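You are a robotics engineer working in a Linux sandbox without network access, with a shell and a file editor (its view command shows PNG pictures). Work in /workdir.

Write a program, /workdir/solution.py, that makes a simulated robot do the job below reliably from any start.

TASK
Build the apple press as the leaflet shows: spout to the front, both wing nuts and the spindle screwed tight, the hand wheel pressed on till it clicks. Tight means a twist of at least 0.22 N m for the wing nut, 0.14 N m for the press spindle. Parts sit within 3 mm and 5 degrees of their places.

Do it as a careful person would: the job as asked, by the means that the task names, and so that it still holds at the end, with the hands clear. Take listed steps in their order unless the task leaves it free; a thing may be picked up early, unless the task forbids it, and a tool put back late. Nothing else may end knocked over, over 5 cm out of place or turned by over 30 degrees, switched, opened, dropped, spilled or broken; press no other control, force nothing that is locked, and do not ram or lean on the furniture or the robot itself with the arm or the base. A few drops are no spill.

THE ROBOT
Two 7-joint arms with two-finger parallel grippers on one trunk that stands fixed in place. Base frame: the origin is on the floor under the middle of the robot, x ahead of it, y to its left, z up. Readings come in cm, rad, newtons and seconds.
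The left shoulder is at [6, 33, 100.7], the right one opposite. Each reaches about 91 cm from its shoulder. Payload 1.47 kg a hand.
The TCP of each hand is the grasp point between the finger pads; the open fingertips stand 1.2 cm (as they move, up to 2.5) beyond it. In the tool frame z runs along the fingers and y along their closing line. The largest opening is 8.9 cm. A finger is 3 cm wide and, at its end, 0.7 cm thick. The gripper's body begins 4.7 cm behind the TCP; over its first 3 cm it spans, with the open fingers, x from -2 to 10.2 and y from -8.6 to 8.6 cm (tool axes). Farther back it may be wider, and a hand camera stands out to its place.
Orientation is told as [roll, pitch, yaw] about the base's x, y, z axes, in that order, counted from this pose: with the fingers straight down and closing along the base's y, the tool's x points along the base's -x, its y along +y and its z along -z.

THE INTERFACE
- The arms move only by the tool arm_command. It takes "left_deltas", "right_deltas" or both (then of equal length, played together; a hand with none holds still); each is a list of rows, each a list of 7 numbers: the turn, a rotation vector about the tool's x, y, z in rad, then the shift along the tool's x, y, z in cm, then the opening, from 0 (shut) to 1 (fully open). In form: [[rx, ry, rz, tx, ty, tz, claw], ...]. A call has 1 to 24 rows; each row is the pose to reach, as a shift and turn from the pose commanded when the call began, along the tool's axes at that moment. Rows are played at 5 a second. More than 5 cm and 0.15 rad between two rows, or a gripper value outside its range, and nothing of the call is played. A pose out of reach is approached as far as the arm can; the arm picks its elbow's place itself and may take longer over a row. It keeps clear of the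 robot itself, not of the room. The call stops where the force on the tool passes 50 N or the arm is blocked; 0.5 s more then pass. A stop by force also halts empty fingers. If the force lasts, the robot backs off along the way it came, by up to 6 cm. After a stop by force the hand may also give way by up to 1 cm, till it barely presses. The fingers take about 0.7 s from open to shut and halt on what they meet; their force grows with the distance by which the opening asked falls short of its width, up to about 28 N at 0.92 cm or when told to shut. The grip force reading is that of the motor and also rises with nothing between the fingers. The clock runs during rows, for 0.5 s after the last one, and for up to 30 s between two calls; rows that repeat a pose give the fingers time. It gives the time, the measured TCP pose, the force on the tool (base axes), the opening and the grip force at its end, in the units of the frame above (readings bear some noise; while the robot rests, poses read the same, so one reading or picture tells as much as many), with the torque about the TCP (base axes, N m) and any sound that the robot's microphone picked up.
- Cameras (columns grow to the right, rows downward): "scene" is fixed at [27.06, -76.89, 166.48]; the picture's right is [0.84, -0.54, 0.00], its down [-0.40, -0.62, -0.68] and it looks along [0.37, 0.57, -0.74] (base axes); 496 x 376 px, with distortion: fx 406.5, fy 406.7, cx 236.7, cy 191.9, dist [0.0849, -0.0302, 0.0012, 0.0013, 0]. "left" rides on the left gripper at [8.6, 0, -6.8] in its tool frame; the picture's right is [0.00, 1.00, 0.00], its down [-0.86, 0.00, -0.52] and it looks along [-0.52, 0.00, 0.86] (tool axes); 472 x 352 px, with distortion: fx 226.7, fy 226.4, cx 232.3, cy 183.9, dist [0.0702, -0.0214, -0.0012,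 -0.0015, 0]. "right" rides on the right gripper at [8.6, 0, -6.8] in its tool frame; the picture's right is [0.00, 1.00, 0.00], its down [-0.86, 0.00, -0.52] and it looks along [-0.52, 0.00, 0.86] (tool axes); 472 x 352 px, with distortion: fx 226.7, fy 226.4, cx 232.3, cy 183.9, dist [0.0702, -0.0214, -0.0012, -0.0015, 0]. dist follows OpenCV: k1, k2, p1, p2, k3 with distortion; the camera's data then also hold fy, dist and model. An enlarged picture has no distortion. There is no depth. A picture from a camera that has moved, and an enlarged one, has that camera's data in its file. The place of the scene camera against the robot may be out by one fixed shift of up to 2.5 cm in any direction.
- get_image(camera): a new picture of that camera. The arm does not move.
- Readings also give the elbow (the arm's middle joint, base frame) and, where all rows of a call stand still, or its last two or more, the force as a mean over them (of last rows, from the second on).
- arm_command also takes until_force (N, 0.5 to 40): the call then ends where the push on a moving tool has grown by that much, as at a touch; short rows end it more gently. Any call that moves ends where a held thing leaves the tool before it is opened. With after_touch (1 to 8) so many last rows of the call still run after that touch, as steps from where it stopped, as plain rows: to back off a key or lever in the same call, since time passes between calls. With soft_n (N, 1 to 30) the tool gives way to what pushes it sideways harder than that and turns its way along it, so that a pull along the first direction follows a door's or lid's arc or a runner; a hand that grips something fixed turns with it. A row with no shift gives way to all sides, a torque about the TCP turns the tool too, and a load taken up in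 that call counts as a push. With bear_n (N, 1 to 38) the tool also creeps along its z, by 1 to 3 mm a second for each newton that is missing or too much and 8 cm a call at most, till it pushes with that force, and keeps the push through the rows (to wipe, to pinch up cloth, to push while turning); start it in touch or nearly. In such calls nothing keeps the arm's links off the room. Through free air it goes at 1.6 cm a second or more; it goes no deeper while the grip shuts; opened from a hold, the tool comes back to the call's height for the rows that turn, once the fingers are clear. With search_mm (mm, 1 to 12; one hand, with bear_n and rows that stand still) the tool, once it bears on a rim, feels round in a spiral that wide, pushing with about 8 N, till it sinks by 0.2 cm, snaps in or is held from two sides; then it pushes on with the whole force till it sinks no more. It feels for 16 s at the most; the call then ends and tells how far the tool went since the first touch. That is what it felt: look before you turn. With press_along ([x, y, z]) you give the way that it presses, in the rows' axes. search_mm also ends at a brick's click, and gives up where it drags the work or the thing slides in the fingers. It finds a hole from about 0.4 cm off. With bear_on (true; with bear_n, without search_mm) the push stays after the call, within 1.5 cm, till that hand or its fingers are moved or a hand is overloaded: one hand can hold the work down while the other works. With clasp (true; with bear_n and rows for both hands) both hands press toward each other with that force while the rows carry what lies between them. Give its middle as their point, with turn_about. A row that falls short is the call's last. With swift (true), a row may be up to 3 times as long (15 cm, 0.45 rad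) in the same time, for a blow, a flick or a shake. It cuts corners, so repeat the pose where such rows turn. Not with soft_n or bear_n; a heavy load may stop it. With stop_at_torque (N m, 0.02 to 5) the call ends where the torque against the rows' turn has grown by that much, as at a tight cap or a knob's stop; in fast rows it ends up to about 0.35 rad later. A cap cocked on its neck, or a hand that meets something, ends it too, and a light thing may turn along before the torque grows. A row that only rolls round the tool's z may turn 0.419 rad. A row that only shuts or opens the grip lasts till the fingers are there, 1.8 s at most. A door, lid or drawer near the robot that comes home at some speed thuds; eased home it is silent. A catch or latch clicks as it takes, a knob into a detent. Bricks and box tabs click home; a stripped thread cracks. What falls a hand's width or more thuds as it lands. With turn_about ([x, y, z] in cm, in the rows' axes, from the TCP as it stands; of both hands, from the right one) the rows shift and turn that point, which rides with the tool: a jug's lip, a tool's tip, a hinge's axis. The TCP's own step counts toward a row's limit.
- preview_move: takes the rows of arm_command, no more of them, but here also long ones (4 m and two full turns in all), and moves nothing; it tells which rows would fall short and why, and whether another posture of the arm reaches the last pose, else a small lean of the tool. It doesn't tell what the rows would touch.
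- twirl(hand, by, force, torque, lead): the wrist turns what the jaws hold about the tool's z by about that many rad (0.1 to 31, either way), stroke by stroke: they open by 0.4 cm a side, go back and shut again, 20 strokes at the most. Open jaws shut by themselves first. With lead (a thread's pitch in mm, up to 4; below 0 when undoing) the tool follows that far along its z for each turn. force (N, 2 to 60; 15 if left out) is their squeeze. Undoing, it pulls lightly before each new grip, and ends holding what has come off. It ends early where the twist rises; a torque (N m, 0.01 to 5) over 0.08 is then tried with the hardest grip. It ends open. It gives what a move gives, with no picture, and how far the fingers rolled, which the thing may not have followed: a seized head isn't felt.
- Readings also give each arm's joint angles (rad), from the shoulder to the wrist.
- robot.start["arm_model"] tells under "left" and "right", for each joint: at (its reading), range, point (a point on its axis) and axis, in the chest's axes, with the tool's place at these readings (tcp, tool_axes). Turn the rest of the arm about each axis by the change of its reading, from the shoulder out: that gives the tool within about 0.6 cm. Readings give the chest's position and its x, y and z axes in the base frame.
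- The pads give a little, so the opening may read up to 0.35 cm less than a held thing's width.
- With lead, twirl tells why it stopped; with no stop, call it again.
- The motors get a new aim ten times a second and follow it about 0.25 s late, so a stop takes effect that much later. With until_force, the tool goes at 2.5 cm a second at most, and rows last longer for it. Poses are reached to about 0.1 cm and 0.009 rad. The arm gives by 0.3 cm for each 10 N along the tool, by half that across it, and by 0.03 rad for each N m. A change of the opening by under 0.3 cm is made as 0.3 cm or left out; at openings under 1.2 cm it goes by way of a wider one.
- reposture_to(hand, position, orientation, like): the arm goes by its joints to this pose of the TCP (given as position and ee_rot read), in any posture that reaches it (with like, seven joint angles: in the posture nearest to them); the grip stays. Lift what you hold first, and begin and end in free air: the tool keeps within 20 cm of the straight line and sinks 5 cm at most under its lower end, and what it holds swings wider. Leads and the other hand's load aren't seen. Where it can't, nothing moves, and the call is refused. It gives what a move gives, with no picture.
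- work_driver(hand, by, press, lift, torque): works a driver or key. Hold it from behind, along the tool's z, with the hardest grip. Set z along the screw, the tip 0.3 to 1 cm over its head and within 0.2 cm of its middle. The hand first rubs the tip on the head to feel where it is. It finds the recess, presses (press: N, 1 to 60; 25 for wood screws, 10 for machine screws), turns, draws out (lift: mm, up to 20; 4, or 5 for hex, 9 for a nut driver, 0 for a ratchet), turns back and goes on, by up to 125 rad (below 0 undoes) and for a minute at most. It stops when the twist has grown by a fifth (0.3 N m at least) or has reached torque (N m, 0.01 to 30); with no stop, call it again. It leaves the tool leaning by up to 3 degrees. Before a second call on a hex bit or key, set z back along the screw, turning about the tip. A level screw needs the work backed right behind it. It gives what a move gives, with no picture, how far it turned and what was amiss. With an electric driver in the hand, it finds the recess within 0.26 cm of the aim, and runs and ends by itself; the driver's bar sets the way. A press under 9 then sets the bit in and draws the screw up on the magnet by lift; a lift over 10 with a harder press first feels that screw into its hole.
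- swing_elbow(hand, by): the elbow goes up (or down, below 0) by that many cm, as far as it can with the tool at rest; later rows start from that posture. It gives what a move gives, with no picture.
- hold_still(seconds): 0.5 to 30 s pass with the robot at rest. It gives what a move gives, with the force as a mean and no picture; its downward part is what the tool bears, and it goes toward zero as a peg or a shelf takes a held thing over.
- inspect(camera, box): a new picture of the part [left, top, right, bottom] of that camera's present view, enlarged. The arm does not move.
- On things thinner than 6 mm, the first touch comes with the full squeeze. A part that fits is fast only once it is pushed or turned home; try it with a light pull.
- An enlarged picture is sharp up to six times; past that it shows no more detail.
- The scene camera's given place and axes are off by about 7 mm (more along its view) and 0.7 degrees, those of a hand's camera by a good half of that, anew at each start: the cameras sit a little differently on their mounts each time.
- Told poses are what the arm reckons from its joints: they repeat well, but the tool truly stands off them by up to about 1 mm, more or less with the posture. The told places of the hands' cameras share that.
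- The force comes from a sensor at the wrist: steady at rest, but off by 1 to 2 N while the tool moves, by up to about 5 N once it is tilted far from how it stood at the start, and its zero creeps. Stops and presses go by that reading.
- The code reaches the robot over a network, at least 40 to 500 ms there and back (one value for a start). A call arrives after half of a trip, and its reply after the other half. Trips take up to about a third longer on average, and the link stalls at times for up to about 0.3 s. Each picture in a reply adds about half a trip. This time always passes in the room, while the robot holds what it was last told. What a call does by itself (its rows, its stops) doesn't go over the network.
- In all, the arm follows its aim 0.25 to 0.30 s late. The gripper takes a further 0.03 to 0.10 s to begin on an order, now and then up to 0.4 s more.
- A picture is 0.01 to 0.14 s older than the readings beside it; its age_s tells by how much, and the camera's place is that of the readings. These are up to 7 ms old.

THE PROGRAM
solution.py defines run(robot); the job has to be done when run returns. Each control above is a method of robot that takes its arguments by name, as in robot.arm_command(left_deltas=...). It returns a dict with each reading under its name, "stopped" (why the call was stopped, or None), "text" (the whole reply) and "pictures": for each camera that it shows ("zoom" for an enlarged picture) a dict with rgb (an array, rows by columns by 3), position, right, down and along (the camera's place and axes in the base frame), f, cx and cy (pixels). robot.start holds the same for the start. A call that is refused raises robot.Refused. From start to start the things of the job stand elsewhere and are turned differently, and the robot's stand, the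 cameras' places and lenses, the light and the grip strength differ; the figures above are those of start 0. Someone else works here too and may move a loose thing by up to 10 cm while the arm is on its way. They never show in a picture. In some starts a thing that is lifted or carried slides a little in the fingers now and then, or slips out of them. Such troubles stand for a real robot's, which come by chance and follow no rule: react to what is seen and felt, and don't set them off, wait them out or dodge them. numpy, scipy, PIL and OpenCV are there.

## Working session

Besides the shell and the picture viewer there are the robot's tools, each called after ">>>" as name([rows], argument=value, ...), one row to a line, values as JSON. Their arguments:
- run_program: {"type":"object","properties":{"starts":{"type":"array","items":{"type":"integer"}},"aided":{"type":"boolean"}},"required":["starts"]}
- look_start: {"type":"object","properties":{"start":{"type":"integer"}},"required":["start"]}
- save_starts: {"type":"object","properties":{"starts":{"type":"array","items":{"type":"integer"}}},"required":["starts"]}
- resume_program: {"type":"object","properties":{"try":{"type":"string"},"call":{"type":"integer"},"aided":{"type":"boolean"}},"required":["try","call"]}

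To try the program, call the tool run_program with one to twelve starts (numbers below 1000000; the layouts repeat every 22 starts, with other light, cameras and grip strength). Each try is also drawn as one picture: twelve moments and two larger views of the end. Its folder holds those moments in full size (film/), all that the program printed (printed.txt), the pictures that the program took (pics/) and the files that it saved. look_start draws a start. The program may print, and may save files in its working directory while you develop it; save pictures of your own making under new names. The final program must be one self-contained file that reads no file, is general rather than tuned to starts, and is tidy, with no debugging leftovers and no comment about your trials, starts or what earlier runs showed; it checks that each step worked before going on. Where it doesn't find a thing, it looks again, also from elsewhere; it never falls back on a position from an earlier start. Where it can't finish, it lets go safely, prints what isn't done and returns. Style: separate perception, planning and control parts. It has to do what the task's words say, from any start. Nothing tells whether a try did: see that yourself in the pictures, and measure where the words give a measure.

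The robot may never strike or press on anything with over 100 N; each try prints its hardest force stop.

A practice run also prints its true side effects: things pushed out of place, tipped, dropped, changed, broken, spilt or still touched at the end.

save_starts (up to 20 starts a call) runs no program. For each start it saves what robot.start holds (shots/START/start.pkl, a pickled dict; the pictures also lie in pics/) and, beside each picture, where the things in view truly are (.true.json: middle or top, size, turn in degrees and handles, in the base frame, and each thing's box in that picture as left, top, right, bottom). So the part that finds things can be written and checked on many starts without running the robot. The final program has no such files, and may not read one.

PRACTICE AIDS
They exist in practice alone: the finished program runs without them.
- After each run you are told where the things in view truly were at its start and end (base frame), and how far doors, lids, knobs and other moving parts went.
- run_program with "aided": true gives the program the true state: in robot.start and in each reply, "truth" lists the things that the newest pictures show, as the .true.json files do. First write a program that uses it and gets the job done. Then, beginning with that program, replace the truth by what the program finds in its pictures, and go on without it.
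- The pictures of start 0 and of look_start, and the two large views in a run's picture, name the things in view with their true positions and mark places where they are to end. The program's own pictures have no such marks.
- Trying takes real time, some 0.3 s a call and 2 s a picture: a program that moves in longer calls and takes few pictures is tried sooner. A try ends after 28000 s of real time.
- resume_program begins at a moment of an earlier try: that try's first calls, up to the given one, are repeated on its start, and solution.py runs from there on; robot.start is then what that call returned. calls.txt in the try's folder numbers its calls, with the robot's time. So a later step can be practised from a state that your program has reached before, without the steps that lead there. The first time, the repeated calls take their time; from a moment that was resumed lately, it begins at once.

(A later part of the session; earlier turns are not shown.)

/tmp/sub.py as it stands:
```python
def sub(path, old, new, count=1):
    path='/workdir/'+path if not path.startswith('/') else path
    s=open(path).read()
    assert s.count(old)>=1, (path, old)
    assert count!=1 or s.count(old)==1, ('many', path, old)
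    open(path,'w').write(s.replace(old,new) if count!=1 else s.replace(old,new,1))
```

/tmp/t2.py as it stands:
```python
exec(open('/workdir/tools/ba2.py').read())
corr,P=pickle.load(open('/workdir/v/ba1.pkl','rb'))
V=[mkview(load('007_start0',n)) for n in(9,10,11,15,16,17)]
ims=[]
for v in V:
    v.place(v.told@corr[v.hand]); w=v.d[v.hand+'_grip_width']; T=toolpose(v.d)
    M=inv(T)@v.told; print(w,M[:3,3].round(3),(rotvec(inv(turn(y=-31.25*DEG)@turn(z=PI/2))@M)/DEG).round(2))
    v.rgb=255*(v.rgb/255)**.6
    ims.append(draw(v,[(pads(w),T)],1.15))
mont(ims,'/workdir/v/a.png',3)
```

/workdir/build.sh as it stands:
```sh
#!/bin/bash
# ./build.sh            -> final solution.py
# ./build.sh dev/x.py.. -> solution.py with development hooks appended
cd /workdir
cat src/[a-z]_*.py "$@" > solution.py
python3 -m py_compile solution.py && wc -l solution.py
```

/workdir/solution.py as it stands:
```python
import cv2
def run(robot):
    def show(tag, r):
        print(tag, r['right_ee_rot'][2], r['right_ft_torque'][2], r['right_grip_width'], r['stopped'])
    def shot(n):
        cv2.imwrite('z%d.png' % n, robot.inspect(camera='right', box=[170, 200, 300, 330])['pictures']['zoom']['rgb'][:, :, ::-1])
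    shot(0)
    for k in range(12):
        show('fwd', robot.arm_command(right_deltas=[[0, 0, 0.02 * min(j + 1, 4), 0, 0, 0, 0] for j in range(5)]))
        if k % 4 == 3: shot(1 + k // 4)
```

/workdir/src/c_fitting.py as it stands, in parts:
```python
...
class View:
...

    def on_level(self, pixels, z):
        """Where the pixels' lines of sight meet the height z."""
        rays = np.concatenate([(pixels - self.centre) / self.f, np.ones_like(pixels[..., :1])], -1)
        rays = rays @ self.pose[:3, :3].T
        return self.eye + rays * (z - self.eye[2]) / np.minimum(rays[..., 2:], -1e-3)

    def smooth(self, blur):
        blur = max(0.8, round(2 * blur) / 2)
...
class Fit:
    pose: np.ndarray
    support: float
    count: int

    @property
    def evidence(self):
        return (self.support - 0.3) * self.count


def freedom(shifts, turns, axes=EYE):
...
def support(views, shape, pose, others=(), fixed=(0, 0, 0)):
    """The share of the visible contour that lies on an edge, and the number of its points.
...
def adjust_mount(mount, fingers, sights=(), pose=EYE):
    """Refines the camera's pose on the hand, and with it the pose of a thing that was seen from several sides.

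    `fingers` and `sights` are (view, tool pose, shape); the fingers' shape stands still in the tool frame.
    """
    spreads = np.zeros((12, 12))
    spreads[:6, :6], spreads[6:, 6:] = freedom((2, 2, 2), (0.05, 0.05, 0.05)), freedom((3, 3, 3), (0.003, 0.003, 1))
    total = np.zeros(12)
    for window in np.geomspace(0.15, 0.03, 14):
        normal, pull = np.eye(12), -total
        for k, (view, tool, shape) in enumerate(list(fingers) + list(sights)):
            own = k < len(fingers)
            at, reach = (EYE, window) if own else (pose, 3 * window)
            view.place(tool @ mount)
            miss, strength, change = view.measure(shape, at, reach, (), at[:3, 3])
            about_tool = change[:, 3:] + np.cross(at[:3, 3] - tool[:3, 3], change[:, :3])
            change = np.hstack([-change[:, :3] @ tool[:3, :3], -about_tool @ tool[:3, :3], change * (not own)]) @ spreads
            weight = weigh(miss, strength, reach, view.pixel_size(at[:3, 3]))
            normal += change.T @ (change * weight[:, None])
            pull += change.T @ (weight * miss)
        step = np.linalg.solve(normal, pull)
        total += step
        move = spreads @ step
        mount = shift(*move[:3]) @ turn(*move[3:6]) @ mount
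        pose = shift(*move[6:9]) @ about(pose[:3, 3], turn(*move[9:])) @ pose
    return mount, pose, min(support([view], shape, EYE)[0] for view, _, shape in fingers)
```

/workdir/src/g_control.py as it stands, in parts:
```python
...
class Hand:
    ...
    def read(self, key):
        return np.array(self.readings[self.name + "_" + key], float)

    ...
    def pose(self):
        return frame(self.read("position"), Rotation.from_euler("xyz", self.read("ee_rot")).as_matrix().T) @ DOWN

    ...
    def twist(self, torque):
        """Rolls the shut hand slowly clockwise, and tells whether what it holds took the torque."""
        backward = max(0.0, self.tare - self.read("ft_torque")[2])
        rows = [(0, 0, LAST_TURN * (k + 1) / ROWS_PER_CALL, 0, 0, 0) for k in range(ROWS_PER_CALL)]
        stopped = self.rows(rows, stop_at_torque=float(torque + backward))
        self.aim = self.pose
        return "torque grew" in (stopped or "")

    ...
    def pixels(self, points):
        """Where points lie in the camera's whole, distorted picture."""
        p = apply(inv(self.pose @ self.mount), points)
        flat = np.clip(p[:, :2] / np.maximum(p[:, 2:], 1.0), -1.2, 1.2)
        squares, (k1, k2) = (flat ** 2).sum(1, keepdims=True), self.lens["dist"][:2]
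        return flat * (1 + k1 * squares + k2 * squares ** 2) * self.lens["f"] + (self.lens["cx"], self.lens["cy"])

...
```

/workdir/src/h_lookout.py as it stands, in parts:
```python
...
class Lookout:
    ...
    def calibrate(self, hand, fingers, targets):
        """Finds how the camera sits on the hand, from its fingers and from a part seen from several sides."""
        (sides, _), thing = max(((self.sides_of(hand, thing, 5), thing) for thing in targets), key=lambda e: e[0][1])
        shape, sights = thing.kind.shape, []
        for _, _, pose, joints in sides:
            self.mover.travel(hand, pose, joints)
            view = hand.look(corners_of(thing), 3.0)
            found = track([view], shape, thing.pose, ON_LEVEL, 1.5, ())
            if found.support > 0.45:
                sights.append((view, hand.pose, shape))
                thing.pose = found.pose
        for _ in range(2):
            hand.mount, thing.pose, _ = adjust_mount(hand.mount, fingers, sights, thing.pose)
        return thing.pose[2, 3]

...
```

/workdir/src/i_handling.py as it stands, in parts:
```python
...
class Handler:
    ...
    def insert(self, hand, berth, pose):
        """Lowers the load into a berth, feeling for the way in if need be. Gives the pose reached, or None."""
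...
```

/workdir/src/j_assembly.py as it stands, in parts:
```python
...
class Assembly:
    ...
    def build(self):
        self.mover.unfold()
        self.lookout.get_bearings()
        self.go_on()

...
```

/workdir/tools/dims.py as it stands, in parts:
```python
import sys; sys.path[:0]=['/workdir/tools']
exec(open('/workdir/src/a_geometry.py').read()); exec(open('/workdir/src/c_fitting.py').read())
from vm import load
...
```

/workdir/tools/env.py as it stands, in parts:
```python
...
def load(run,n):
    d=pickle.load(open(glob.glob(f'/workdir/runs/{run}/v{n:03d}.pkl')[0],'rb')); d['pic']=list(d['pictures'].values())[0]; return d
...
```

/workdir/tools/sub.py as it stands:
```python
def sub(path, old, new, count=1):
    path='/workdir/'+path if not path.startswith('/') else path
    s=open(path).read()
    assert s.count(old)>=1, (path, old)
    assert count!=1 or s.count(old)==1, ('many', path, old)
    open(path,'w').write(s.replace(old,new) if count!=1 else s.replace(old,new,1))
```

```bash
cd /workdir && grep -h "TROUBLE" runs/0[23]*/log.txt | sed "s/.*TROUBLE //; s/ \[.*//" | sort | uniq -c | sort -rn; grep -H "slipped')" runs/0*/log.txt | cut -c1-90; ./build.sh && python3 - <<'E'
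import ast,re,collections
src=open('/workdir/solution.py').read()
tree=ast.parse(src)
names=collections.Counter(re.findall(r'[A-Za-z_]\w*',src))
for n in ast.walk(tree):
    if isinstance(n,(ast.FunctionDef,ast.ClassDef)) and names[n.name]<2: print('unused def',n.name)
    if isinstance(n,ast.Name) and isinstance(n.ctx,ast.Store) and names[n.id]<2: print('unused name',n.id,n.lineno)
    if isinstance(n,ast.Attribute) and isinstance(n.ctx,ast.Store) and names[n.attr]<2: print('unused attr',n.attr)
for f in ast.walk(tree):
    if isinstance(f,ast.FunctionDef):
        loads={x.id for x in ast.walk(f) if isinstance(x,ast.Name) and isinstance(x.ctx,ast.Load)}
        stores={x.id for x in ast.walk(f) if isinstance(x,ast.Name) and isinstance(x.ctx,ast.Store)}|{a.arg for a in f.args.args}
        u=stores-loads-{'_','self'}
        if u: print(f.name,u)
print(max(len(l) for l in src.split('\n')), sum(len(l)>130 for l in src.split('\n')))
E
```

```text
      9 Trouble('the nut is not tight on its seat')
      7 Trouble('no free route for the right hand')
      6 Trouble('a spindle is missing')
      6 Trouble('a disc is missing')
      5 Lost('the hoop is not where it was')
      4 Trouble('the nut stands otherwise than was planned for')
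      3 Trouble('the nut is not tight')
      3 Trouble('no hold from which to turn the nut')
      3 Lost('the nut is not where it was')
      2 Trouble('the spindle stands otherwise than was planned for')
      2 Lost('the spacer slipped')
      2 Lost('the beam is not where it was')
      1 Trouble('the stave sits askew')
      1 Trouble('the hoop stands otherwise than was planned for')
      1 Trouble('the base stands otherwise than was planned for')
      1 Lost('the wheel slipped')
      1 Lost('the spindle slipped')
      1 Lost('the plate is not where it was')
      1 Lost('the pan slipped')
      1 Lost('the hoop slipped')
      1 Lost('the hoop could not be gripped')
      1 Lost('the disc did not take the stave')
      1 Lost('the disc did not take the hoop')
      1 Lost('the beam slipped')
runs/029_start1/log.txt:[378] TROUBLE Lost('the hoop slipped') ['pass_through:1808', 'foll
runs/029_start3/log.txt:[164] TROUBLE Lost('the pan slipped') ['pass_through:1808', 'follo
runs/029_start3/log.txt:[478] TROUBLE Lost('the spacer slipped') ['pass_through:1808', 'fo
runs/033_start7/log.txt:[507] TROUBLE Lost('the beam slipped') ['pass_through:1845', 'foll
runs/034_start11/log.txt:[481] TROUBLE Lost('the spacer slipped') ['pass_through:1845', 'f
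runs/034_start11/log.txt:[723] TROUBLE Lost('the wheel slipped') ['pass_through:1845', 'fo
runs/036_start9/log.txt:[704] TROUBLE Lost('the spindle slipped') ['pass_through:1853', 'f
2627 solution.py
unused def run
unused def on_level
unused def evidence
137 9
```

```bash
cd /workdir && for f in 029_start1 029_start3 033_start7 034_start11 036_start9; do grep -B4 -A1 "slipped')" runs/$f/log.txt | grep "routable\|NOT ARR\|study\|left the tool" | tr -s ' ' | cut -c1-130; done; echo; grep -h "grasp" runs/03[1-7]*/log.txt | tr -s ' ' | sed 's/\[ /[/g' | awk '{s=$0; sub(/.*tool-frame \[/,"",s); split(s,a,/[] []+/); if (a[1]^2+a[3]^2>0.09 || a[5]^2>9) print}' | cut -c1-150
```

```text
[378] arm_command {} -> stopped in row 9 (right hand): the held thing left the tool; the commanded pose is now the measured one
[378] NOT ARRIVED right [ 77.3 -55.5 85.79] y-8.8 t164.8 [-0.091 -0.022 2.635] [0.03 0.18 0.16] q0 [-0.374 1.026 0.098 1.093 -0.05
[164] arm_command {} -> stopped in row 6 (left hand): the held thing left the tool; the commanded pose is now the measured one
[164] NOT ARRIVED left [71.39 23.23 83.83] y-124.9 t179.6 [-0.021 -0.071 8.81 ] [0.35 0.1 0.25] q0 [ 0.262 0.874 -0.168 1.283 0.15
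[478] arm_command {} -> stopped in row 7 (right hand): the held thing left the tool; the commanded pose is now the measured one
[478] NOT ARRIVED right [ 52.63 -32.45 85.96] y0.3 t172.6 [-0.078 0.043 4.051] [-0.11 0.11 -0.21] q0 [ 0.091 0.328 -0.084 2.121 0.
[507] arm_command {} -> stopped in row 6 (left hand): the held thing left the tool; the commanded pose is now the measured one
[507] NOT ARRIVED left [63.12 36.08 84.03] y-0.3 t149.8 [ 0.053 -0.09 4.495] [-0.15 0.2 0.11] q0 [-0.119 0.466 0.117 2.264 0.328 -
[481] arm_command {} -> stopped in row 6 (right hand): the held thing left the tool; the commanded pose is now the measured one
[481] NOT ARRIVED right [ 63.61 -38.46 85.38] y-44.9 t172.2 [-0.078 0.046 12.663] [ 0.21 0.21 -0.22] q0 [-0.337 0.529 0.29 1.876 -
[723] arm_command {} -> stopped in row 5 (right hand): the held thing left the tool; the commanded pose is now the measured one
[723] NOT ARRIVED right [ 60.5 -49.95 83.44] y-22.6 t179.8 [-0.052 0.004 9.69 ] [-0.15 -0.06 -0.03] q0 [-0.195 0.56 -0.12 1.806 0.
[704] arm_command {} -> stopped in row 5 (right hand): the held thing left the tool; the commanded pose is now the measured one
[704] NOT ARRIVED right [ 69.83 -31.17 83.77] y31.6 t170.2 [-0.036 -0.004 5.466] [-0.22 -0.03 -0.12] q0 [ 0.042 0.703 0.03 1.583 -

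[509] grasp hoop sup 0.61 n226 tool-frame [0.139 0.007 -0.354] [0.03 -1.13 -0.45] w 1.52 err [-0.11 0.06 0.04] yaw -0.4 (true tilt 3)
[218] grasp stave sup 0.65 n79 tool-frame [-0.145 0.005 0.369] [-0.03 0.01 -0.04] w 0.8 err [0.03 -0.11 0.01] yaw 0.1 (true tilt 2)
[366] grasp stave sup 0.78 n62 tool-frame [-0.12 -0.006 0.435] [0.05 -0.02 -0.09] w 0.8 err [-0.06 0.15 -0. ] yaw -0.2 (true tilt 2)
[365] grasp stave sup 0.77 n62 tool-frame [-0.115 0.002 0.435] [-0.01 -0. -0.04] w 0.8 err [-0.04 0.16 -0. ] yaw -0.2 (true tilt 2)
[212] grasp disc sup 0.93 n358 tool-frame [-0.067 -0.005 0.405] [0.05 0.21 0.06] w 3.2 err [0.03 -0.08 -0.05] yaw -0.1 (true tilt 0)
[496] grasp beam sup 0.90 n162 tool-frame [-0.166 0.005 0.259] [0.02 -0.13 -0.24] w 3.4 err [0.01 -0.02 0.01] yaw -0.5 (true tilt 0)
[271] grasp stave sup 0.87 n81 tool-frame [-0.143 -0.017 0.371] [0.07 0.01 0.08] w 0.8 err [-0. -0.03 0.03] yaw 0.0 (true tilt 0)
[214] grasp stave sup 0.86 n78 tool-frame [-0.131 0.005 0.371] [-0. 0.05 -0.12] w 0.8 err [0.03 -0.06 -0.11] yaw 0.0 (true tilt 1)
[299] grasp stave sup 0.85 n82 tool-frame [-0.221 0.01 0.555] [-0.05 0.01 -0.06] w 0.79 err [-0.02 -0.01 0.15] yaw -0.0 (true tilt 1)
[499] grasp hoop sup 0.91 n178 tool-frame [-0.24 -0.007 0.885] [-0.04 -9.62 -0.08] w 1.61 err [0.06 0.03 -0.04] yaw -0.1 (true tilt 8)
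```

```bash
cd /workdir && grep -n "on_level\|\.evidence" dev/*.py tools/*.py | head -5; python3 - <<'E'
import sys; sys.path.insert(0,'tools')
from sub import sub
sub('src/c_fitting.py', '''    def on_level(self, pixels, z):
        """Where the pixels' lines of sight meet the height z."""
        rays = np.concatenate([(pixels - self.centre) / self.f, np.ones_like(pixels[..., :1])], -1)
        rays = rays @ self.pose[:3, :3].T
        return self.eye + rays * (z - self.eye[2]) / np.minimum(rays[..., 2:], -1e-3)

''', '')
sub('src/c_fitting.py', '''
    @property
    def evidence(self):
        return (self.support - 0.3) * self.count
''', '')
sub('src/c_fitting.py', '''    return mount, pose, min(support([view], shape, EYE)[0] for view, _, shape in fingers)''', '''    return mount, pose''')
sub('src/h_lookout.py', '''            hand.mount, thing.pose, _ = adjust_mount(''', '''            hand.mount, thing.pose = adjust_mount(''')
E
./build.sh dev/hooks.py dev/t2.py && python3 -c "import solution" && rm -rf runs/029_* runs/030_* runs/038_* runs/039_* runs/035_*
```

```text
2790 solution.py
```

>>> run_program(starts=[25,26,27,29,30,32], aided=true)

```text
start 25: the program ran to its end; ended at 2394 s after 739 calls; force stops 0; side effects: none; picture: runs/040_start25/film.png
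truly, at the start (base frame, cm): apple press base middle [72.8, -8.8, 82.9], turned -89.0 degrees; juice pan middle [76.2, 18.9, 75.2], turned -95.0 degrees; basket disc middle [77.3, -31.0, 75.6], turned -85.0 degrees; basket stave middle [53.9, 23.7, 78.3], turned -86.0 degrees; basket stave middle [54.2, 19.1, 78.3], turned -86.0 degrees; basket stave middle [54.5, 14.5, 78.3], turned -86.0 degrees; basket stave middle [54.8, 10.0, 78.3], turned -86.0 degrees; basket stave middle [60.3, 24.1, 78.3], turned -86.0 degrees; basket stave middle [60.6, 19.6, 78.3], turned -86.0 degrees; basket stave middle [60.9, 15.0, 78.3], turned -86.0 degrees; basket stave middle [61.2, 10.4, 78.3], turned -86.0 degrees; basket hoop middle [86.4, -58.8, 74.8], turned 149.0 degrees; pressing plate middle [63.8, 35.2, 77.1], turned 3.0 degrees; cross beam middle [53.4, -9.0, 75.6], turned -93.0 degrees; brass spacer middle [52.3, -32.4, 76.0], turned 38.0 degrees; brass spacer middle [71.1, -46.6, 76.0], turned -160.0 degrees
truly, at the end (base frame, cm): apple press base middle [63.5, -8.6, 82.9], turned -82.0 degrees; juice pan middle [62.0, -8.9, 76.5], turned -82.0 degrees; basket disc middle [63.7, -8.6, 77.3], turned -38.0 degrees; basket stave middle [58.8, -9.2, 80.0], turned -83.0 degrees; basket stave middle [67.5, -11.7, 80.0], turned -128.0 degrees; basket stave middle [64.3, -13.5, 80.0], turned -173.0 degrees; basket stave middle [63.1, -3.7, 80.0], turned -173.0 degrees; basket stave middle [60.7, -12.5, 80.0], turned -38.0 degrees; basket stave middle [59.8, -5.6, 80.0], turned 52.0 degrees; basket stave middle [66.7, -4.7, 80.0], turned -38.0 degrees; basket stave middle [68.5, -8.0, 80.0], turned -83.0 degrees; basket hoop middle [63.7, -8.6, 83.2], turned 97.0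 degrees; pressing plate middle [63.6, -8.6, 82.0], turned -35.0 degrees; cross beam middle [63.5, -8.6, 89.1], turned -82.0 degrees; brass spacer middle [65.2, -19.3, 85.5], turned 47.0 degrees; brass spacer middle [62.1, 2.2, 85.5], turned -107.0 degrees
basket disc: the disc could not be gripped
undone [] cpu 166

start 26: the program ran to its end; ended at 2524 s after 754 calls; force stops 0; side effects: none; picture: runs/040_start26/film.png
truly, at the start (base frame, cm): apple press base middle [72.5, -18.5, 82.9], turned 0.0 degrees; juice pan middle [82.3, 7.8, 75.2], turned -96.0 degrees; basket disc middle [79.3, -40.0, 75.6], turned -84.0 degrees; basket stave middle [57.0, 19.8, 78.3], turned -97.0 degrees; basket stave middle [56.5, 15.2, 78.3], turned -97.0 degrees; basket stave middle [55.9, 10.6, 78.3], turned -97.0 degrees; basket stave middle [55.4, 6.1, 78.3], turned -97.0 degrees; basket stave middle [63.4, 19.0, 78.3], turned -97.0 degrees; basket stave middle [62.8, 14.4, 78.3], turned -97.0 degrees; basket stave middle [62.3, 9.9, 78.3], turned -97.0 degrees; basket stave middle [61.7, 5.3, 78.3], turned -97.0 degrees; basket hoop middle [79.2, -60.4, 74.8], turned -108.0 degrees; pressing plate middle [73.3, 29.3, 77.1], turned 94.0 degrees; cross beam middle [52.8, -21.8, 75.6], turned -91.0 degrees; brass spacer middle [61.7, -39.5, 76.0], turned 14.0 degrees; brass spacer middle [65.0, -69.5, 76.0], turned -24.0 degrees
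truly, at the end (base frame, cm): apple press base middle [65.5, -18.5, 82.9], turned -59.0 degrees; juice pan middle [64.1, -19.3, 76.5], turned -58.0 degrees; basket disc middle [65.4, -18.5, 77.3], turned -59.0 degrees; basket stave middle [70.2, -19.8, 80.0], turned 76.0 degrees; basket stave middle [66.6, -13.8, 80.0], turned 165.0 degrees; basket stave middle [60.7, -17.3, 80.0], turned -105.0 degrees; basket stave middle [64.2, -23.3, 80.0], turned 166.0 degrees; basket stave middle [61.2, -21.0, 80.0], turned 120.0 degrees; basket stave middle [69.6, -16.1, 80.0], turned 120.0 degrees; basket stave middle [67.9, -22.8, 80.0], turned -149.0 degrees; basket stave middle [63.0, -14.3, 80.0], turned -150.0 degrees; basket hoop middle [65.5, -18.6, 83.2], turned -60.0 degrees; pressing plate middle [65.6, -18.5, 82.0], turned 49.0 degrees; cross beam middle [65.6, -18.5, 89.1], turned -59.0 degrees; brass spacer middle [71.2, -27.7, 85.5], turned 16.0 degrees; brass spacer middle [60.0, -9.2, 85.5], turned 29.0 degrees
stave 8: the disc did not take the stave
undone [] cpu 160

start 27: the program ran to its end; ended at 2468 s after 747 calls; force stops 0; side effects: none; picture: runs/040_start27/film.png
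truly, at the start (base frame, cm): apple press base middle [72.5, -11.3, 82.9], turned -89.0 degrees; juice pan middle [72.6, 17.0, 75.2], turned 172.0 degrees; basket disc middle [85.1, -37.4, 75.6], turned 95.0 degrees; basket stave middle [52.6, 26.3, 78.3], turned -88.0 degrees; basket stave middle [52.7, 21.7, 78.3], turned -88.0 degrees; basket stave middle [52.9, 17.1, 78.3], turned -88.0 degrees; basket stave middle [53.0, 12.5, 78.3], turned -88.0 degrees; basket stave middle [59.0, 26.5, 78.3], turned -88.0 degrees; basket stave middle [59.1, 21.9, 78.3], turned -88.0 degrees; basket stave middle [59.3, 17.3, 78.3], turned -88.0 degrees; basket stave middle [59.4, 12.7, 78.3], turned -88.0 degrees; basket hoop middle [74.2, -55.6, 74.8], turned 110.0 degrees; pressing plate middle [64.9, 37.2, 77.1], turned 67.0 degrees; cross beam middle [58.0, -7.7, 75.6], turned -88.0 degrees; brass spacer middle [52.0, -39.7, 76.0], turned -14.0 degrees; brass spacer middle [72.5, -40.6, 76.0], turned -176.0 degrees
truly, at the end (base frame, cm): apple press base middle [63.8, -9.0, 82.9], turned -92.0 degrees; juice pan middle [62.3, -8.9, 76.5], turned -91.0 degrees; basket disc middle [63.9, -9.0, 77.3], turned 134.0 degrees; basket stave middle [68.8, -9.2, 80.0], turned -91.0 degrees; basket stave middle [67.3, -12.6, 80.0], turned 43.0 degrees; basket stave middle [67.4, -5.7, 80.0], turned 134.0 degrees; basket stave middle [60.5, -5.5, 80.0], turned -136.0 degrees; basket stave middle [59.0, -9.0, 80.0], turned -91.0 degrees; basket stave middle [60.4, -12.4, 80.0], turned -46.0 degrees; basket stave middle [63.8, -14.0, 80.0], turned 179.0 degrees; basket stave middle [64.0, -4.1, 80.0], turned 179.0 degrees; basket hoop middle [63.9, -8.9, 83.2], turned 88.0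 degrees; pressing plate middle [63.9, -9.0, 82.0], turned 20.0 degrees; cross beam middle [63.8, -9.0, 89.1], turned -91.0 degrees; brass spacer middle [63.6, -19.7, 85.5], turned 15.0 degrees; wing nut middle [64.1, 1.8, 91.1], turned 65.0 degrees
cross beam: the beam slipped
hand wheel: the wheel slipped
undone [] cpu 173

start 29: the program ran to its end; ended at 2006 s after 672 calls; force stops 0; side effects: none; picture: runs/040_start29/film.png
truly, at the start (base frame, cm): apple press base middle [70.8, -16.1, 82.9], turned -86.0 degrees; juice pan middle [74.1, 10.5, 75.2], turned -90.0 degrees; basket disc middle [78.2, -39.4, 75.6], turned -94.0 degrees; basket stave middle [53.8, 21.2, 78.3], turned -90.0 degrees; basket stave middle [53.8, 16.6, 78.3], turned -90.0 degrees; basket stave middle [53.9, 12.0, 78.3], turned -90.0 degrees; basket stave middle [53.9, 7.4, 78.3], turned -90.0 degrees; basket stave middle [60.2, 21.2, 78.3], turned -90.0 degrees; basket stave middle [60.2, 16.6, 78.3], turned -90.0 degrees; basket stave middle [60.3, 12.0, 78.3], turned -90.0 degrees; basket stave middle [60.3, 7.4, 78.3], turned -90.0 degrees; basket hoop middle [85.6, -59.6, 74.8], turned -145.0 degrees; pressing plate middle [73.7, 26.3, 77.1], turned -55.0 degrees; cross beam middle [54.2, -11.7, 75.6], turned -82.0 degrees; brass spacer middle [85.6, -22.7, 76.0], turned 58.0 degrees; brass spacer middle [54.3, -27.6, 76.0], turned 97.0 degrees
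truly, at the end (base frame, cm): apple press base middle [65.8, -15.4, 82.9], turned -74.0 degrees; juice pan middle [64.3, -15.8, 76.5], turned -74.0 degrees; basket disc middle [65.9, -15.4, 77.3], turned -74.0 degrees; basket stave middle [70.2, -17.8, 80.0], turned -119.0 degrees; basket stave middle [68.3, -11.1, 80.0], turned 151.0 degrees; basket stave middle [61.6, -13.0, 80.0], turned -119.0 degrees; basket stave middle [63.5, -19.7, 80.0], turned 151.0 degrees; basket stave middle [61.2, -16.8, 80.0], turned 106.0 degrees; basket stave middle [70.6, -14.1, 80.0], turned -74.0 degrees; basket stave middle [67.2, -20.1, 80.0], turned -164.0 degrees; basket stave middle [64.6, -10.7, 80.0], turned -164.0 degrees; basket hoop middle [65.8, -15.5, 83.2], turned -74.0 degrees; pressing plate middle [65.8, -15.4, 82.0], turned -100.0 degrees; cross beam middle [65.7, -15.4, 89.1], turned -74.0 degrees; brass spacer middle [68.7, -25.7, 85.5], turned 31.0 degrees; brass spacer middle [62.9, -5.1, 85.5], turned 53.0 degrees
undone [] cpu 140

start 30: the program ran to its end; ended at 2199 s after 677 calls; force stops 0; side effects: none; picture: runs/040_start30/film.png
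truly, at the start (base frame, cm): apple press base middle [73.7, -21.5, 82.9], turned -87.0 degrees; juice pan middle [76.9, 5.1, 75.2], turned -97.0 degrees; basket disc middle [76.2, -43.2, 75.6], turned -89.0 degrees; basket stave middle [54.6, 14.4, 78.3], turned -84.0 degrees; basket stave middle [55.1, 9.8, 78.3], turned -84.0 degrees; basket stave middle [55.5, 5.2, 78.3], turned -84.0 degrees; basket stave middle [56.0, 0.7, 78.3], turned -84.0 degrees; basket stave middle [61.0, 15.0, 78.3], turned -84.0 degrees; basket stave middle [61.5, 10.5, 78.3], turned -84.0 degrees; basket stave middle [61.9, 5.9, 78.3], turned -84.0 degrees; basket stave middle [62.4, 1.3, 78.3], turned -84.0 degrees; basket hoop middle [77.0, -66.7, 74.8], turned -62.0 degrees; pressing plate middle [86.0, 25.8, 77.1], turned -81.0 degrees; cross beam middle [56.7, -18.1, 75.6], turned -94.0 degrees; brass spacer middle [50.3, -24.0, 76.0], turned -116.0 degrees; brass spacer middle [56.5, -70.0, 76.0], turned 81.0 degrees
truly, at the end (base frame, cm): apple press base middle [67.5, -21.9, 82.9], turned -85.0 degrees; juice pan middle [66.0, -22.1, 76.5], turned -84.0 degrees; basket disc middle [67.6, -21.9, 77.3], turned -85.0 degrees; basket stave middle [70.8, -18.0, 80.0], turned 140.0 degrees; basket stave middle [63.8, -18.7, 80.0], turned -130.0 degrees; basket stave middle [64.5, -25.7, 80.0], turned 140.0 degrees; basket stave middle [71.4, -25.0, 80.0], turned -129.0 degrees; basket stave middle [62.8, -22.4, 80.0], turned 95.0 degrees; basket stave middle [72.5, -21.4, 80.0], turned 96.0 degrees; basket stave middle [68.1, -26.7, 80.0], turned -175.0 degrees; basket stave middle [67.2, -17.0, 80.0], turned -176.0 degrees; basket hoop middle [67.7, -21.9, 83.2], turned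 -84.0 degrees; pressing plate middle [67.7, -21.9, 82.0], turned -106.0 degrees; cross beam middle [67.5, -21.9, 89.1], turned -85.0 degrees; brass spacer middle [68.6, -32.6, 85.5], turned 159.0 degrees; brass spacer middle [66.6, -11.1, 85.5], turned 130.0 degrees
undone [] cpu 157

start 32: the program ran to its end; ended at 2267 s after 742 calls; force stops 0; side effects: none; picture: runs/040_start32/film.png
truly, at the start (base frame, cm): apple press base middle [73.6, -13.7, 82.9], turned -93.0 degrees; juice pan middle [76.5, 14.3, 75.2], turned -88.0 degrees; basket disc middle [78.1, -37.9, 75.6], turned 171.0 degrees; basket stave middle [53.8, 19.8, 78.3], turned -89.0 degrees; basket stave middle [53.9, 15.2, 78.3], turned -89.0 degrees; basket stave middle [54.0, 10.6, 78.3], turned -89.0 degrees; basket stave middle [54.1, 6.0, 78.3], turned -89.0 degrees; basket stave middle [60.2, 20.0, 78.3], turned -89.0 degrees; basket stave middle [60.3, 15.4, 78.3], turned -89.0 degrees; basket stave middle [60.4, 10.8, 78.3], turned -89.0 degrees; basket stave middle [60.5, 6.2, 78.3], turned -89.0 degrees; basket hoop middle [80.3, -58.9, 74.8], turned 86.0 degrees; pressing plate middle [72.5, 33.8, 77.1], turned 165.0 degrees; cross beam middle [57.4, -13.7, 75.6], turned 90.0 degrees; brass spacer middle [66.4, -38.3, 76.0], turned 116.0 degrees; brass spacer middle [51.5, -7.9, 76.0], turned -170.0 degrees
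truly, at the end (base frame, cm): apple press base middle [65.7, -14.2, 82.9], turned -83.0 degrees; juice pan middle [64.1, -14.5, 76.5], turned -83.0 degrees; basket disc middle [65.7, -14.2, 77.3], turned -173.0 degrees; basket stave middle [69.6, -17.2, 80.0], turned -128.0 degrees; basket stave middle [68.8, -10.4, 80.0], turned 142.0 degrees; basket stave middle [66.3, -19.1, 80.0], turned -173.0 degrees; basket stave middle [65.1, -9.4, 80.0], turned -173.0 degrees; basket stave middle [60.8, -14.9, 80.0], turned 97.0 degrees; basket stave middle [70.5, -13.7, 80.0], turned 97.0 degrees; basket stave middle [61.9, -11.2, 80.0], turned -128.0 degrees; basket stave middle [62.7, -18.1, 80.0], turned 142.0 degrees; basket hoop middle [65.8, -14.2, 83.2], turned 97.0 degrees; pressing plate middle [65.7, -14.3, 82.0], turned 127.0 degrees; cross beam middle [65.7, -14.3, 89.1], turned 97.0 degrees; brass spacer middle [67.0, -24.9, 85.5], turned 165.0 degrees; wing nut middle [64.4, -3.5, 91.1], turned -102.0 degrees
juice pan: the pan slipped
basket disc: the disc slipped
basket hoop: the hoop slipped
cross beam: the beam slipped
undone [] cpu 152
```

```bash
cd /workdir && cat > tools/ends.py <<'E'
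import sys,glob,pickle,numpy as np
def report(T,name):
    get=lambda k:[t for t in T if t['name'].split()[-1]==k]
    if not get('base'): print(name,'no base'); return
    b=get('base')[0]; c=np.array(b['centre'][:2]); yaw=b['yaw']
    w=lambda a,p:(a+p/2)%p-p/2
    out=[]
    for k,per in (('pan',360),('disc',45),('hoop',180),('plate',0),('beam',180)):
        for t in get(k):
            p=np.array(t['centre'][:2]); a=np.radians(t['yaw'])
            if k=='pan': p=p+1.6*np.array([-np.sin(a),np.cos(a)])
            out.append('%s %.2f%s'%(k,np.linalg.norm(p-c),' %+.0f'%w(t['yaw']-yaw,per) if per else ''))
    ideal=c+4.9*np.array([(np.cos(a),np.sin(a)) for a in np.radians(yaw+45*np.arange(8))])
    e=[np.linalg.norm(ideal-t['centre'][:2],axis=1).min() for t in get('stave')]
    sp=c+10.76*np.array([(np.cos(a),np.sin(a)) for a in np.radians(yaw+180*np.arange(2))])
    s=[np.linalg.norm(sp-t['centre'][:2],axis=1).min() for t in get('spacer')]
    print(name,'; '.join(out),'; staves(%d) max %.2f mean %.2f tilt %s; spacers %s'%(len(e),max(e+[0]),np.mean(e+[0][:not e]),max([t.get('tilt',0) for t in get('stave')]+[0]),np.round(s,2)))
if __name__=='__main__':
  for a in sys.argv[1:]:
    for d in sorted(glob.glob('/workdir/runs/%s*'%a)):
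        report(pickle.load(open(sorted(glob.glob(d+'/v*.pkl'))[-1],'rb'))['truth'],d.split('/')[-1])
E
python3 tools/ends.py 034 037 040; ./sm 040
```

```text
034_start10 pan 0.08 +1; disc 0.10 +1; hoop 0.10 +0; plate 0.10; beam 0.10 +0 ; staves(8) max 0.21 mean 0.13 tilt 0; spacers [0.09 0.02]
034_start11 pan 0.15 +1; disc 0.00 +0; hoop 0.00 +0; plate 0.22; beam 0.10 +0 ; staves(8) max 0.14 mean 0.08 tilt 0; spacers [0.03 0.03]
034_start8 pan 0.12 +0; disc 0.10 +0; hoop 0.10 +0; plate 0.10; beam 0.00 +0 ; staves(8) max 0.16 mean 0.11 tilt 0; spacers [0.14 0.07]
034_start9 pan 0.08 +0; disc 0.10 +1; hoop 0.10 +1; plate 0.10; beam 0.10 +1 ; staves(8) max 0.28 mean 0.17 tilt 0; spacers [0.07 0.1 ]
037_start22 pan 0.08 -1; disc 0.14 -1; hoop 0.10 +0; plate 0.00; beam 0.10 -1 ; staves(8) max 0.27 mean 0.20 tilt 0; spacers [0.1  0.14]
037_start23 pan 0.01 +0; disc 0.14 -2; hoop 0.00 -1; plate 0.00; beam 0.10 +0 ; staves(8) max 0.39 mean 0.24 tilt 0; spacers [0.15 0.02]
037_start24 pan 0.07 +0; disc 0.10 +0; hoop 0.10 +0; plate 0.10; beam 0.00 +0 ; staves(8) max 0.20 mean 0.14 tilt 0; spacers [0.07 0.06]
037_start28 pan 0.11 +1; disc 0.10 +1; hoop 0.10 +2; plate 0.10; beam 0.10 +1 ; staves(8) max 0.21 mean 0.12 tilt 0; spacers [0.03 0.13]
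040_start25 pan 0.11 +0; disc 0.20 -1; hoop 0.20 -1; plate 0.10; beam 0.00 +0 ; staves(8) max 0.29 mean 0.19 tilt 0; spacers [0.21 0.17]
040_start26 pan 0.06 +1; disc 0.10 +0; hoop 0.10 -1; plate 0.10; beam 0.10 +0 ; staves(8) max 0.16 mean 0.11 tilt 0; spacers [0.16 0.09]
040_start27 pan 0.12 +1; disc 0.10 +1; hoop 0.14 +0; plate 0.10; beam 0.00 +1 ; staves(8) max 0.20 mean 0.13 tilt 0; spacers [0.18 0.05]
040_start29 pan 0.06 +0; disc 0.10 +0; hoop 0.10 +0; plate 0.00; beam 0.10 +0 ; staves(8) max 0.15 mean 0.10 tilt 0; spacers [0.08 0.08]
040_start30 pan 0.10 +1; disc 0.10 +0; hoop 0.20 +1; plate 0.20; beam 0.00 +0 ; staves(8) max 0.21 mean 0.16 tilt 0; spacers [0.16 0.09]
040_start32 pan 0.11 +0; disc 0.00 +0; hoop 0.10 +0; plate 0.10; beam 0.10 +0 ; staves(8) max 0.12 mean 0.07 tilt 0; spacers [0.11 0.02]
== 040_start25
nudges 2 seeks 0 tight 2 snap 1
[737] compare pan [0.09 0.04] y-0.5 true [0.09 0.07]; disc [0.01 0.04] y-1.5 true [0.03 0.2]; hoop [0.02 0.1] y-0.7 true [0.03 0.2]; plate [-0.02 0.15] y-0.0 true [0.01 0.1]
== 040_start26
nudges 2 seeks 3 tight 2 snap 1
[753] compare pan [-0.07 -0.08] y0.6 true [-0.06 -0.01]; disc [-0.08 -0.16] y0.1 true [-0.05 -0.09]; hoop [0.05 -0.05] y-0.8 true [0.09 -0.05]; plate [0.01 0.06] y0.0 true [0.05 0.09]
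== 040_start27
nudges 2 seeks 0 tight 2 snap 1
[745] compare pan [-0.1 0.13] y0.5 true [-0.08 0.1]; disc [-0.08 0.05] y0.8 true [-0. 0.1]; hoop [-0.06 0.04] y-0.3 true [-0.1 0.1]; plate [0.07 0.05] y-0.0 true [-0. 0.1]
== 040_start29
nudges 3 seeks 1 tight 2 snap 1
[671] compare pan [-0.06 0.11] y0.1 true [-0.03 0.05]; disc [-0. 0.08] y0.4 true [0.03 0.1]; hoop [0.05 0.] y0.2 true [0.1 -0.03]; plate [-0. -0.12] y-0.0 true [0. 0.]
== 040_start30
nudges 0 seeks 2 tight 3 snap 1
[675] compare pan [0.11 0.1] y0.6 true [0.04 0.09]; disc [0.05 0.1] y0.1 true [0.01 0.1]; hoop [0.07 0.1] y0.4 true [0.02 0.2]; plate [0.06 0.07] y-0.0 true [0.02 0.2]
== 040_start32
nudges 1 seeks 1 tight 3 snap 1
[741] compare pan [0.05 0.04] y0.1 true [0.1 -0.02]; disc [-0.08 -0.11] y0.2 true [0. 0.]; hoop [-0.04 0.06] y-0.1 true [0.01 0.1]; plate [0.12 0.08] y0.0 true [0.1 -0.01]
```

```bash
cd /workdir && W=190 ./lg 040_start25 | grep -B7 -A8 "TROUBLE"; W=190 ./lg 040_start26 | grep -B22 -A25 "TROUBLE"
```

```text
[179] fit_part misfit [0.013 -0.031 0.] [0. -0. 0.18]
[189] refit base sup 0.69 n692 [-0.068 0.02 0.] [0. 0. 0.37] err [0.07 0.06 0.04] yaw 0.4 
[189] compare pan [0.08 0.01] y-0.1 true [0.09 0.07]
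[189] SNAPSHOT juice_pan
[189] ===== basket disc cpu 47
[189] routable disc c1.1 right w3.2 t8>8 [77.37 -30.9 73.99] y-175.0 t0.0 -> [63.66 -8.63 75.68] y-172.0 t0.0 pan
[192] refit disc sup 0.96 n420 [-0.05 -0.051 0.] [-0. 0. -0.01] err [0.02 0.05 -0.01] yaw 0.0 
[197] TROUBLE Lost('the disc could not be gripped') ['carry:2341', 'take:2274', 'grip:2270', 'back_off:2263']
[202] study disc True [79.91 -39.73 73.99] y6.5 t0.0
[202] look_near disc lacks 0
[202] ===== basket disc cpu 48
[202] routable disc c1.1 right w3.2 t8>8 [79.91 -39.73 73.99] y-38.5 t0.0 -> [63.66 -8.63 75.68] y8.0 t0.0 pan
[205] refit disc sup 0.95 n416 [0. 0.058 0.] [-0. 0. 0.08] err [0.01 0.03 -0.01] yaw 0.5 
[210] grasp disc sup 0.94 n357 tool-frame [-0.008 -0.004 0.004] [0.02 0.1 -0.01] w 3.17 err [0.04 0.04 -0.01] yaw 0.6 
[214] grasp disc sup 0.94 n358 tool-frame [0.001 -0.001 0.004] [0. 0.05 -0.04] w 3.17 err [-0.03 0.04 -0.] yaw -0.1 
[215] refit pan sup 0.78 n311 [-0.065 -0.004 0.007] [-0. -0. 0.] err [0.01 0.05 -0.01] yaw -0.0 
[396] lower stave proud 0.08 [0.065 -0.026 0.084] [-0.04 -0.15 -0.03] [-0.4 0.3 0.2] [-0.03 -0.04 0.01] err [0.06 -0.1 -0.02] yaw -0.4 
[399] refit stave sup 0.86 n105 [0.036 0.006 0.] [-0. 0. 0.13] err [0.04 -0.06 -0.] yaw -0.3 
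[399] fit_part misfit [0.036 0.006 0.] [-0. -0. 0.13]
[399] SNAPSHOT stave_7
[399] ===== stave 8 cpu 91
[399] routable stave c3.3 left w0.8 t22>22 [63.33 18.82 74.62] y-97.5 t0.0 -> [61.27 -20.96 76.25] y120.6 t0.0 disc
[406] refit stave sup 0.99 n105 [0.105 0.142 0.] [-0. 0. 0.35] err [0.04 -0.04 0.07] yaw -0.2 
[411] grasp stave sup 0.95 n83 tool-frame [0.008 0.026 0.001] [-0.11 0.03 -0.09] w 0.8 err [0.11 -0.01 0.07] yaw -0.1 
[418] grasp stave sup 0.45 n78 tool-frame [0.003 -0.008 0.] [0.03 0.01 0.07] w 0.8 err [-0.04 0.05 0.37] yaw 0.6 (true tilt 1)
[419] refit disc sup 0.61 n186 [0.076 0.023 0.01] [0. 0. -0.05] err [0.06 -0.04 -0.04] yaw 0.5 
[421] {'until_force': 5.0} -> stopped in row 6 (left hand): TOUCH
[422] {'until_force': 5.0} -> stopped in row 6 (left hand): TOUCH
[422] lower stave proud 1.64 [0.041 -0.055 1.645] [-0.07 -0.19 -0.03] [0. 0. 0.5] [-0.04 -0.01 0.03] err [-0.03 0.02 0.45] yaw 0.5 (true tilt 1)
[423] {'bear_n': 8.0, 'search_mm': 3, 'press_along': [-0.3823566424177501, 0.0060056725016067935, 0.923995308373819]} -> the left tool went since the first touch: [-0.47, 0.16, -1.14] | stop
[423] seek [60.93 -20.77 76.74] y120.6 t0.5[0.7 -0.2 0.6] [0.01 0.07 0.01]
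[425] grasp stave sup 0.46 n82 tool-frame [0.003 -0.011 0.] [0.04 0.01 0.11] w 0.8 err [-0.07 0.04 0.42] yaw -0.5 (true tilt 1)
[426] refit disc sup 0.53 n183 [-0.186 0.06 0.] [-0. -0. -0.26] err [0.08 0.02 -0.04] yaw 0.3 
[428] {'until_force': 5.0} -> stopped in row 6 (left hand): TOUCH
[429] {'until_force': 5.0} -> stopped in row 6 (left hand): TOUCH
[429] lower stave proud 1.62 [0.022 0.003 1.624] [0.07 -0.2 0.26] [0.1 -0.2 0.9] [0.01 0.04 0.03] err [-0.05 0.04 0.43] yaw -0.5 (true tilt 1)
[430] {'bear_n': 8.0, 'search_mm': 3, 'press_along': [-0.38225173256008577, 0.004721276194209238, 0.9240461690337287]} -> the left tool went since the first touch: [-0.46, -0.05, -1.14] | st
[430] seek [60.8 -20.85 76.75] y120.3 t1.1[0.1 0. 1.] [0.03 -0.04 0.04]
[431] TROUBLE Lost('the disc did not take the stave') ['fit_part:2529', 'bring:2347', 'carry:2341', 'put:2332']
[436] {'until_force': 5.0} -> stopped in row 19 (left hand): TOUCH
[442] study stave True [72.45 -4.53 74.02] y120.3 t0.0
[442] look_near stave lacks 0
[444] refit base sup 0.57 n695 [0.014 -0.021 0.] [0. 0. 0.09] err [0.09 -0.06 0.07] yaw 0.0 
[446] refit disc sup 0.52 n249 [-0.225 -0.044 0.] [-0. 0. -0.87] err [0.06 -0.05 -0.04] yaw -0.5 
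[446] ===== stave 8 cpu 98
[446] routable stave c4.0 left w0.8 t15>15 [72.45 -4.53 74.02] y120.3 t0.0 -> [60.9 -20.86 76.26] y119.5 t0.0 disc
[448] refit stave sup 0.94 n124 [0.005 0.034 0.] [0. -0. 0.61] err [-0.05 0.01 -0.03] yaw 0.9 
[453] grasp stave sup 0.96 n76 tool-frame [0.019 -0.002 0.002] [0. 0.05 0.08] w 0.8 err [0.07 -0.01 0.08] yaw -0.2 
[457] grasp stave sup 0.86 n64 tool-frame [0.009 -0.004 0.001] [0.01 0.02 0.06] w 0.8 err [0. 0.03 0.02] yaw -0.7 
[458] refit disc sup 0.59 n194 [0.029 -0.023 0.007] [-0. -0. 0.03] err [0.09 -0.07 -0.04] yaw -0.5 
[460] {'until_force': 5.0} -> stopped in row 21 (left hand): TOUCH
[460] lower stave proud 0.09 [0.017 -0.036 0.09] [-0.24 -0.07 -0.22] [0.2 0.7 0.9] [-0.06 0.06 0.] err [0.04 -0.01 0.] yaw -0.7 
[463] refit stave sup 0.82 n97 [-0.048 -0.033 0.] [-0. -0. 0.08] err [-0.02 -0.02 0.01] yaw -0.4 
[463] fit_part misfit [-0.048 -0.033 0.] [0. -0. 0.08]
[465] refit base sup 0.59 n684 [0.01 -0.01 0.] [0. 0. -0.13] err [0.1 -0.07 0.07] yaw -0.1 
[465] compare pan [-0.25 -0.2] y0.1 true [-0.28 -0.22]; disc [-0.22 -0.31] y-2.4 true [-0.21 -0.34]
[471] refit pan sup 0.59 n73 [-0.126 0.121 0.] [0. 0. 0.63] err [-0. 0.04 -0.] yaw 0.7 
[477] nudge pan right w1.2
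[480] refit base sup 0.67 n658 [-0.105 -0.025 0.] [0. 0. 0.31] err [-0.02 -0.08 0.07] yaw 0.3 
[480] compare pan [-0.04 -0.02] y0.4 true [-0.06 -0.01]; disc [-0.02 -0.09] y-0.2 true [-0.05 -0.09]
[480] SNAPSHOT stave_8
[480] ===== basket hoop cpu 107
[480] routable hoop c1.4 right w1.6 t0>0 [79.23 -60.5 74.02] y71.8 t0.0 -> [65.5 -18.58 82.36] y120.8 t0.0 disc
[483] refit hoop sup 0.74 n197 [0.035 0.06 0.] [0. 0. -0.28] err [0.07 -0.04 0.03] yaw -0.4 
```

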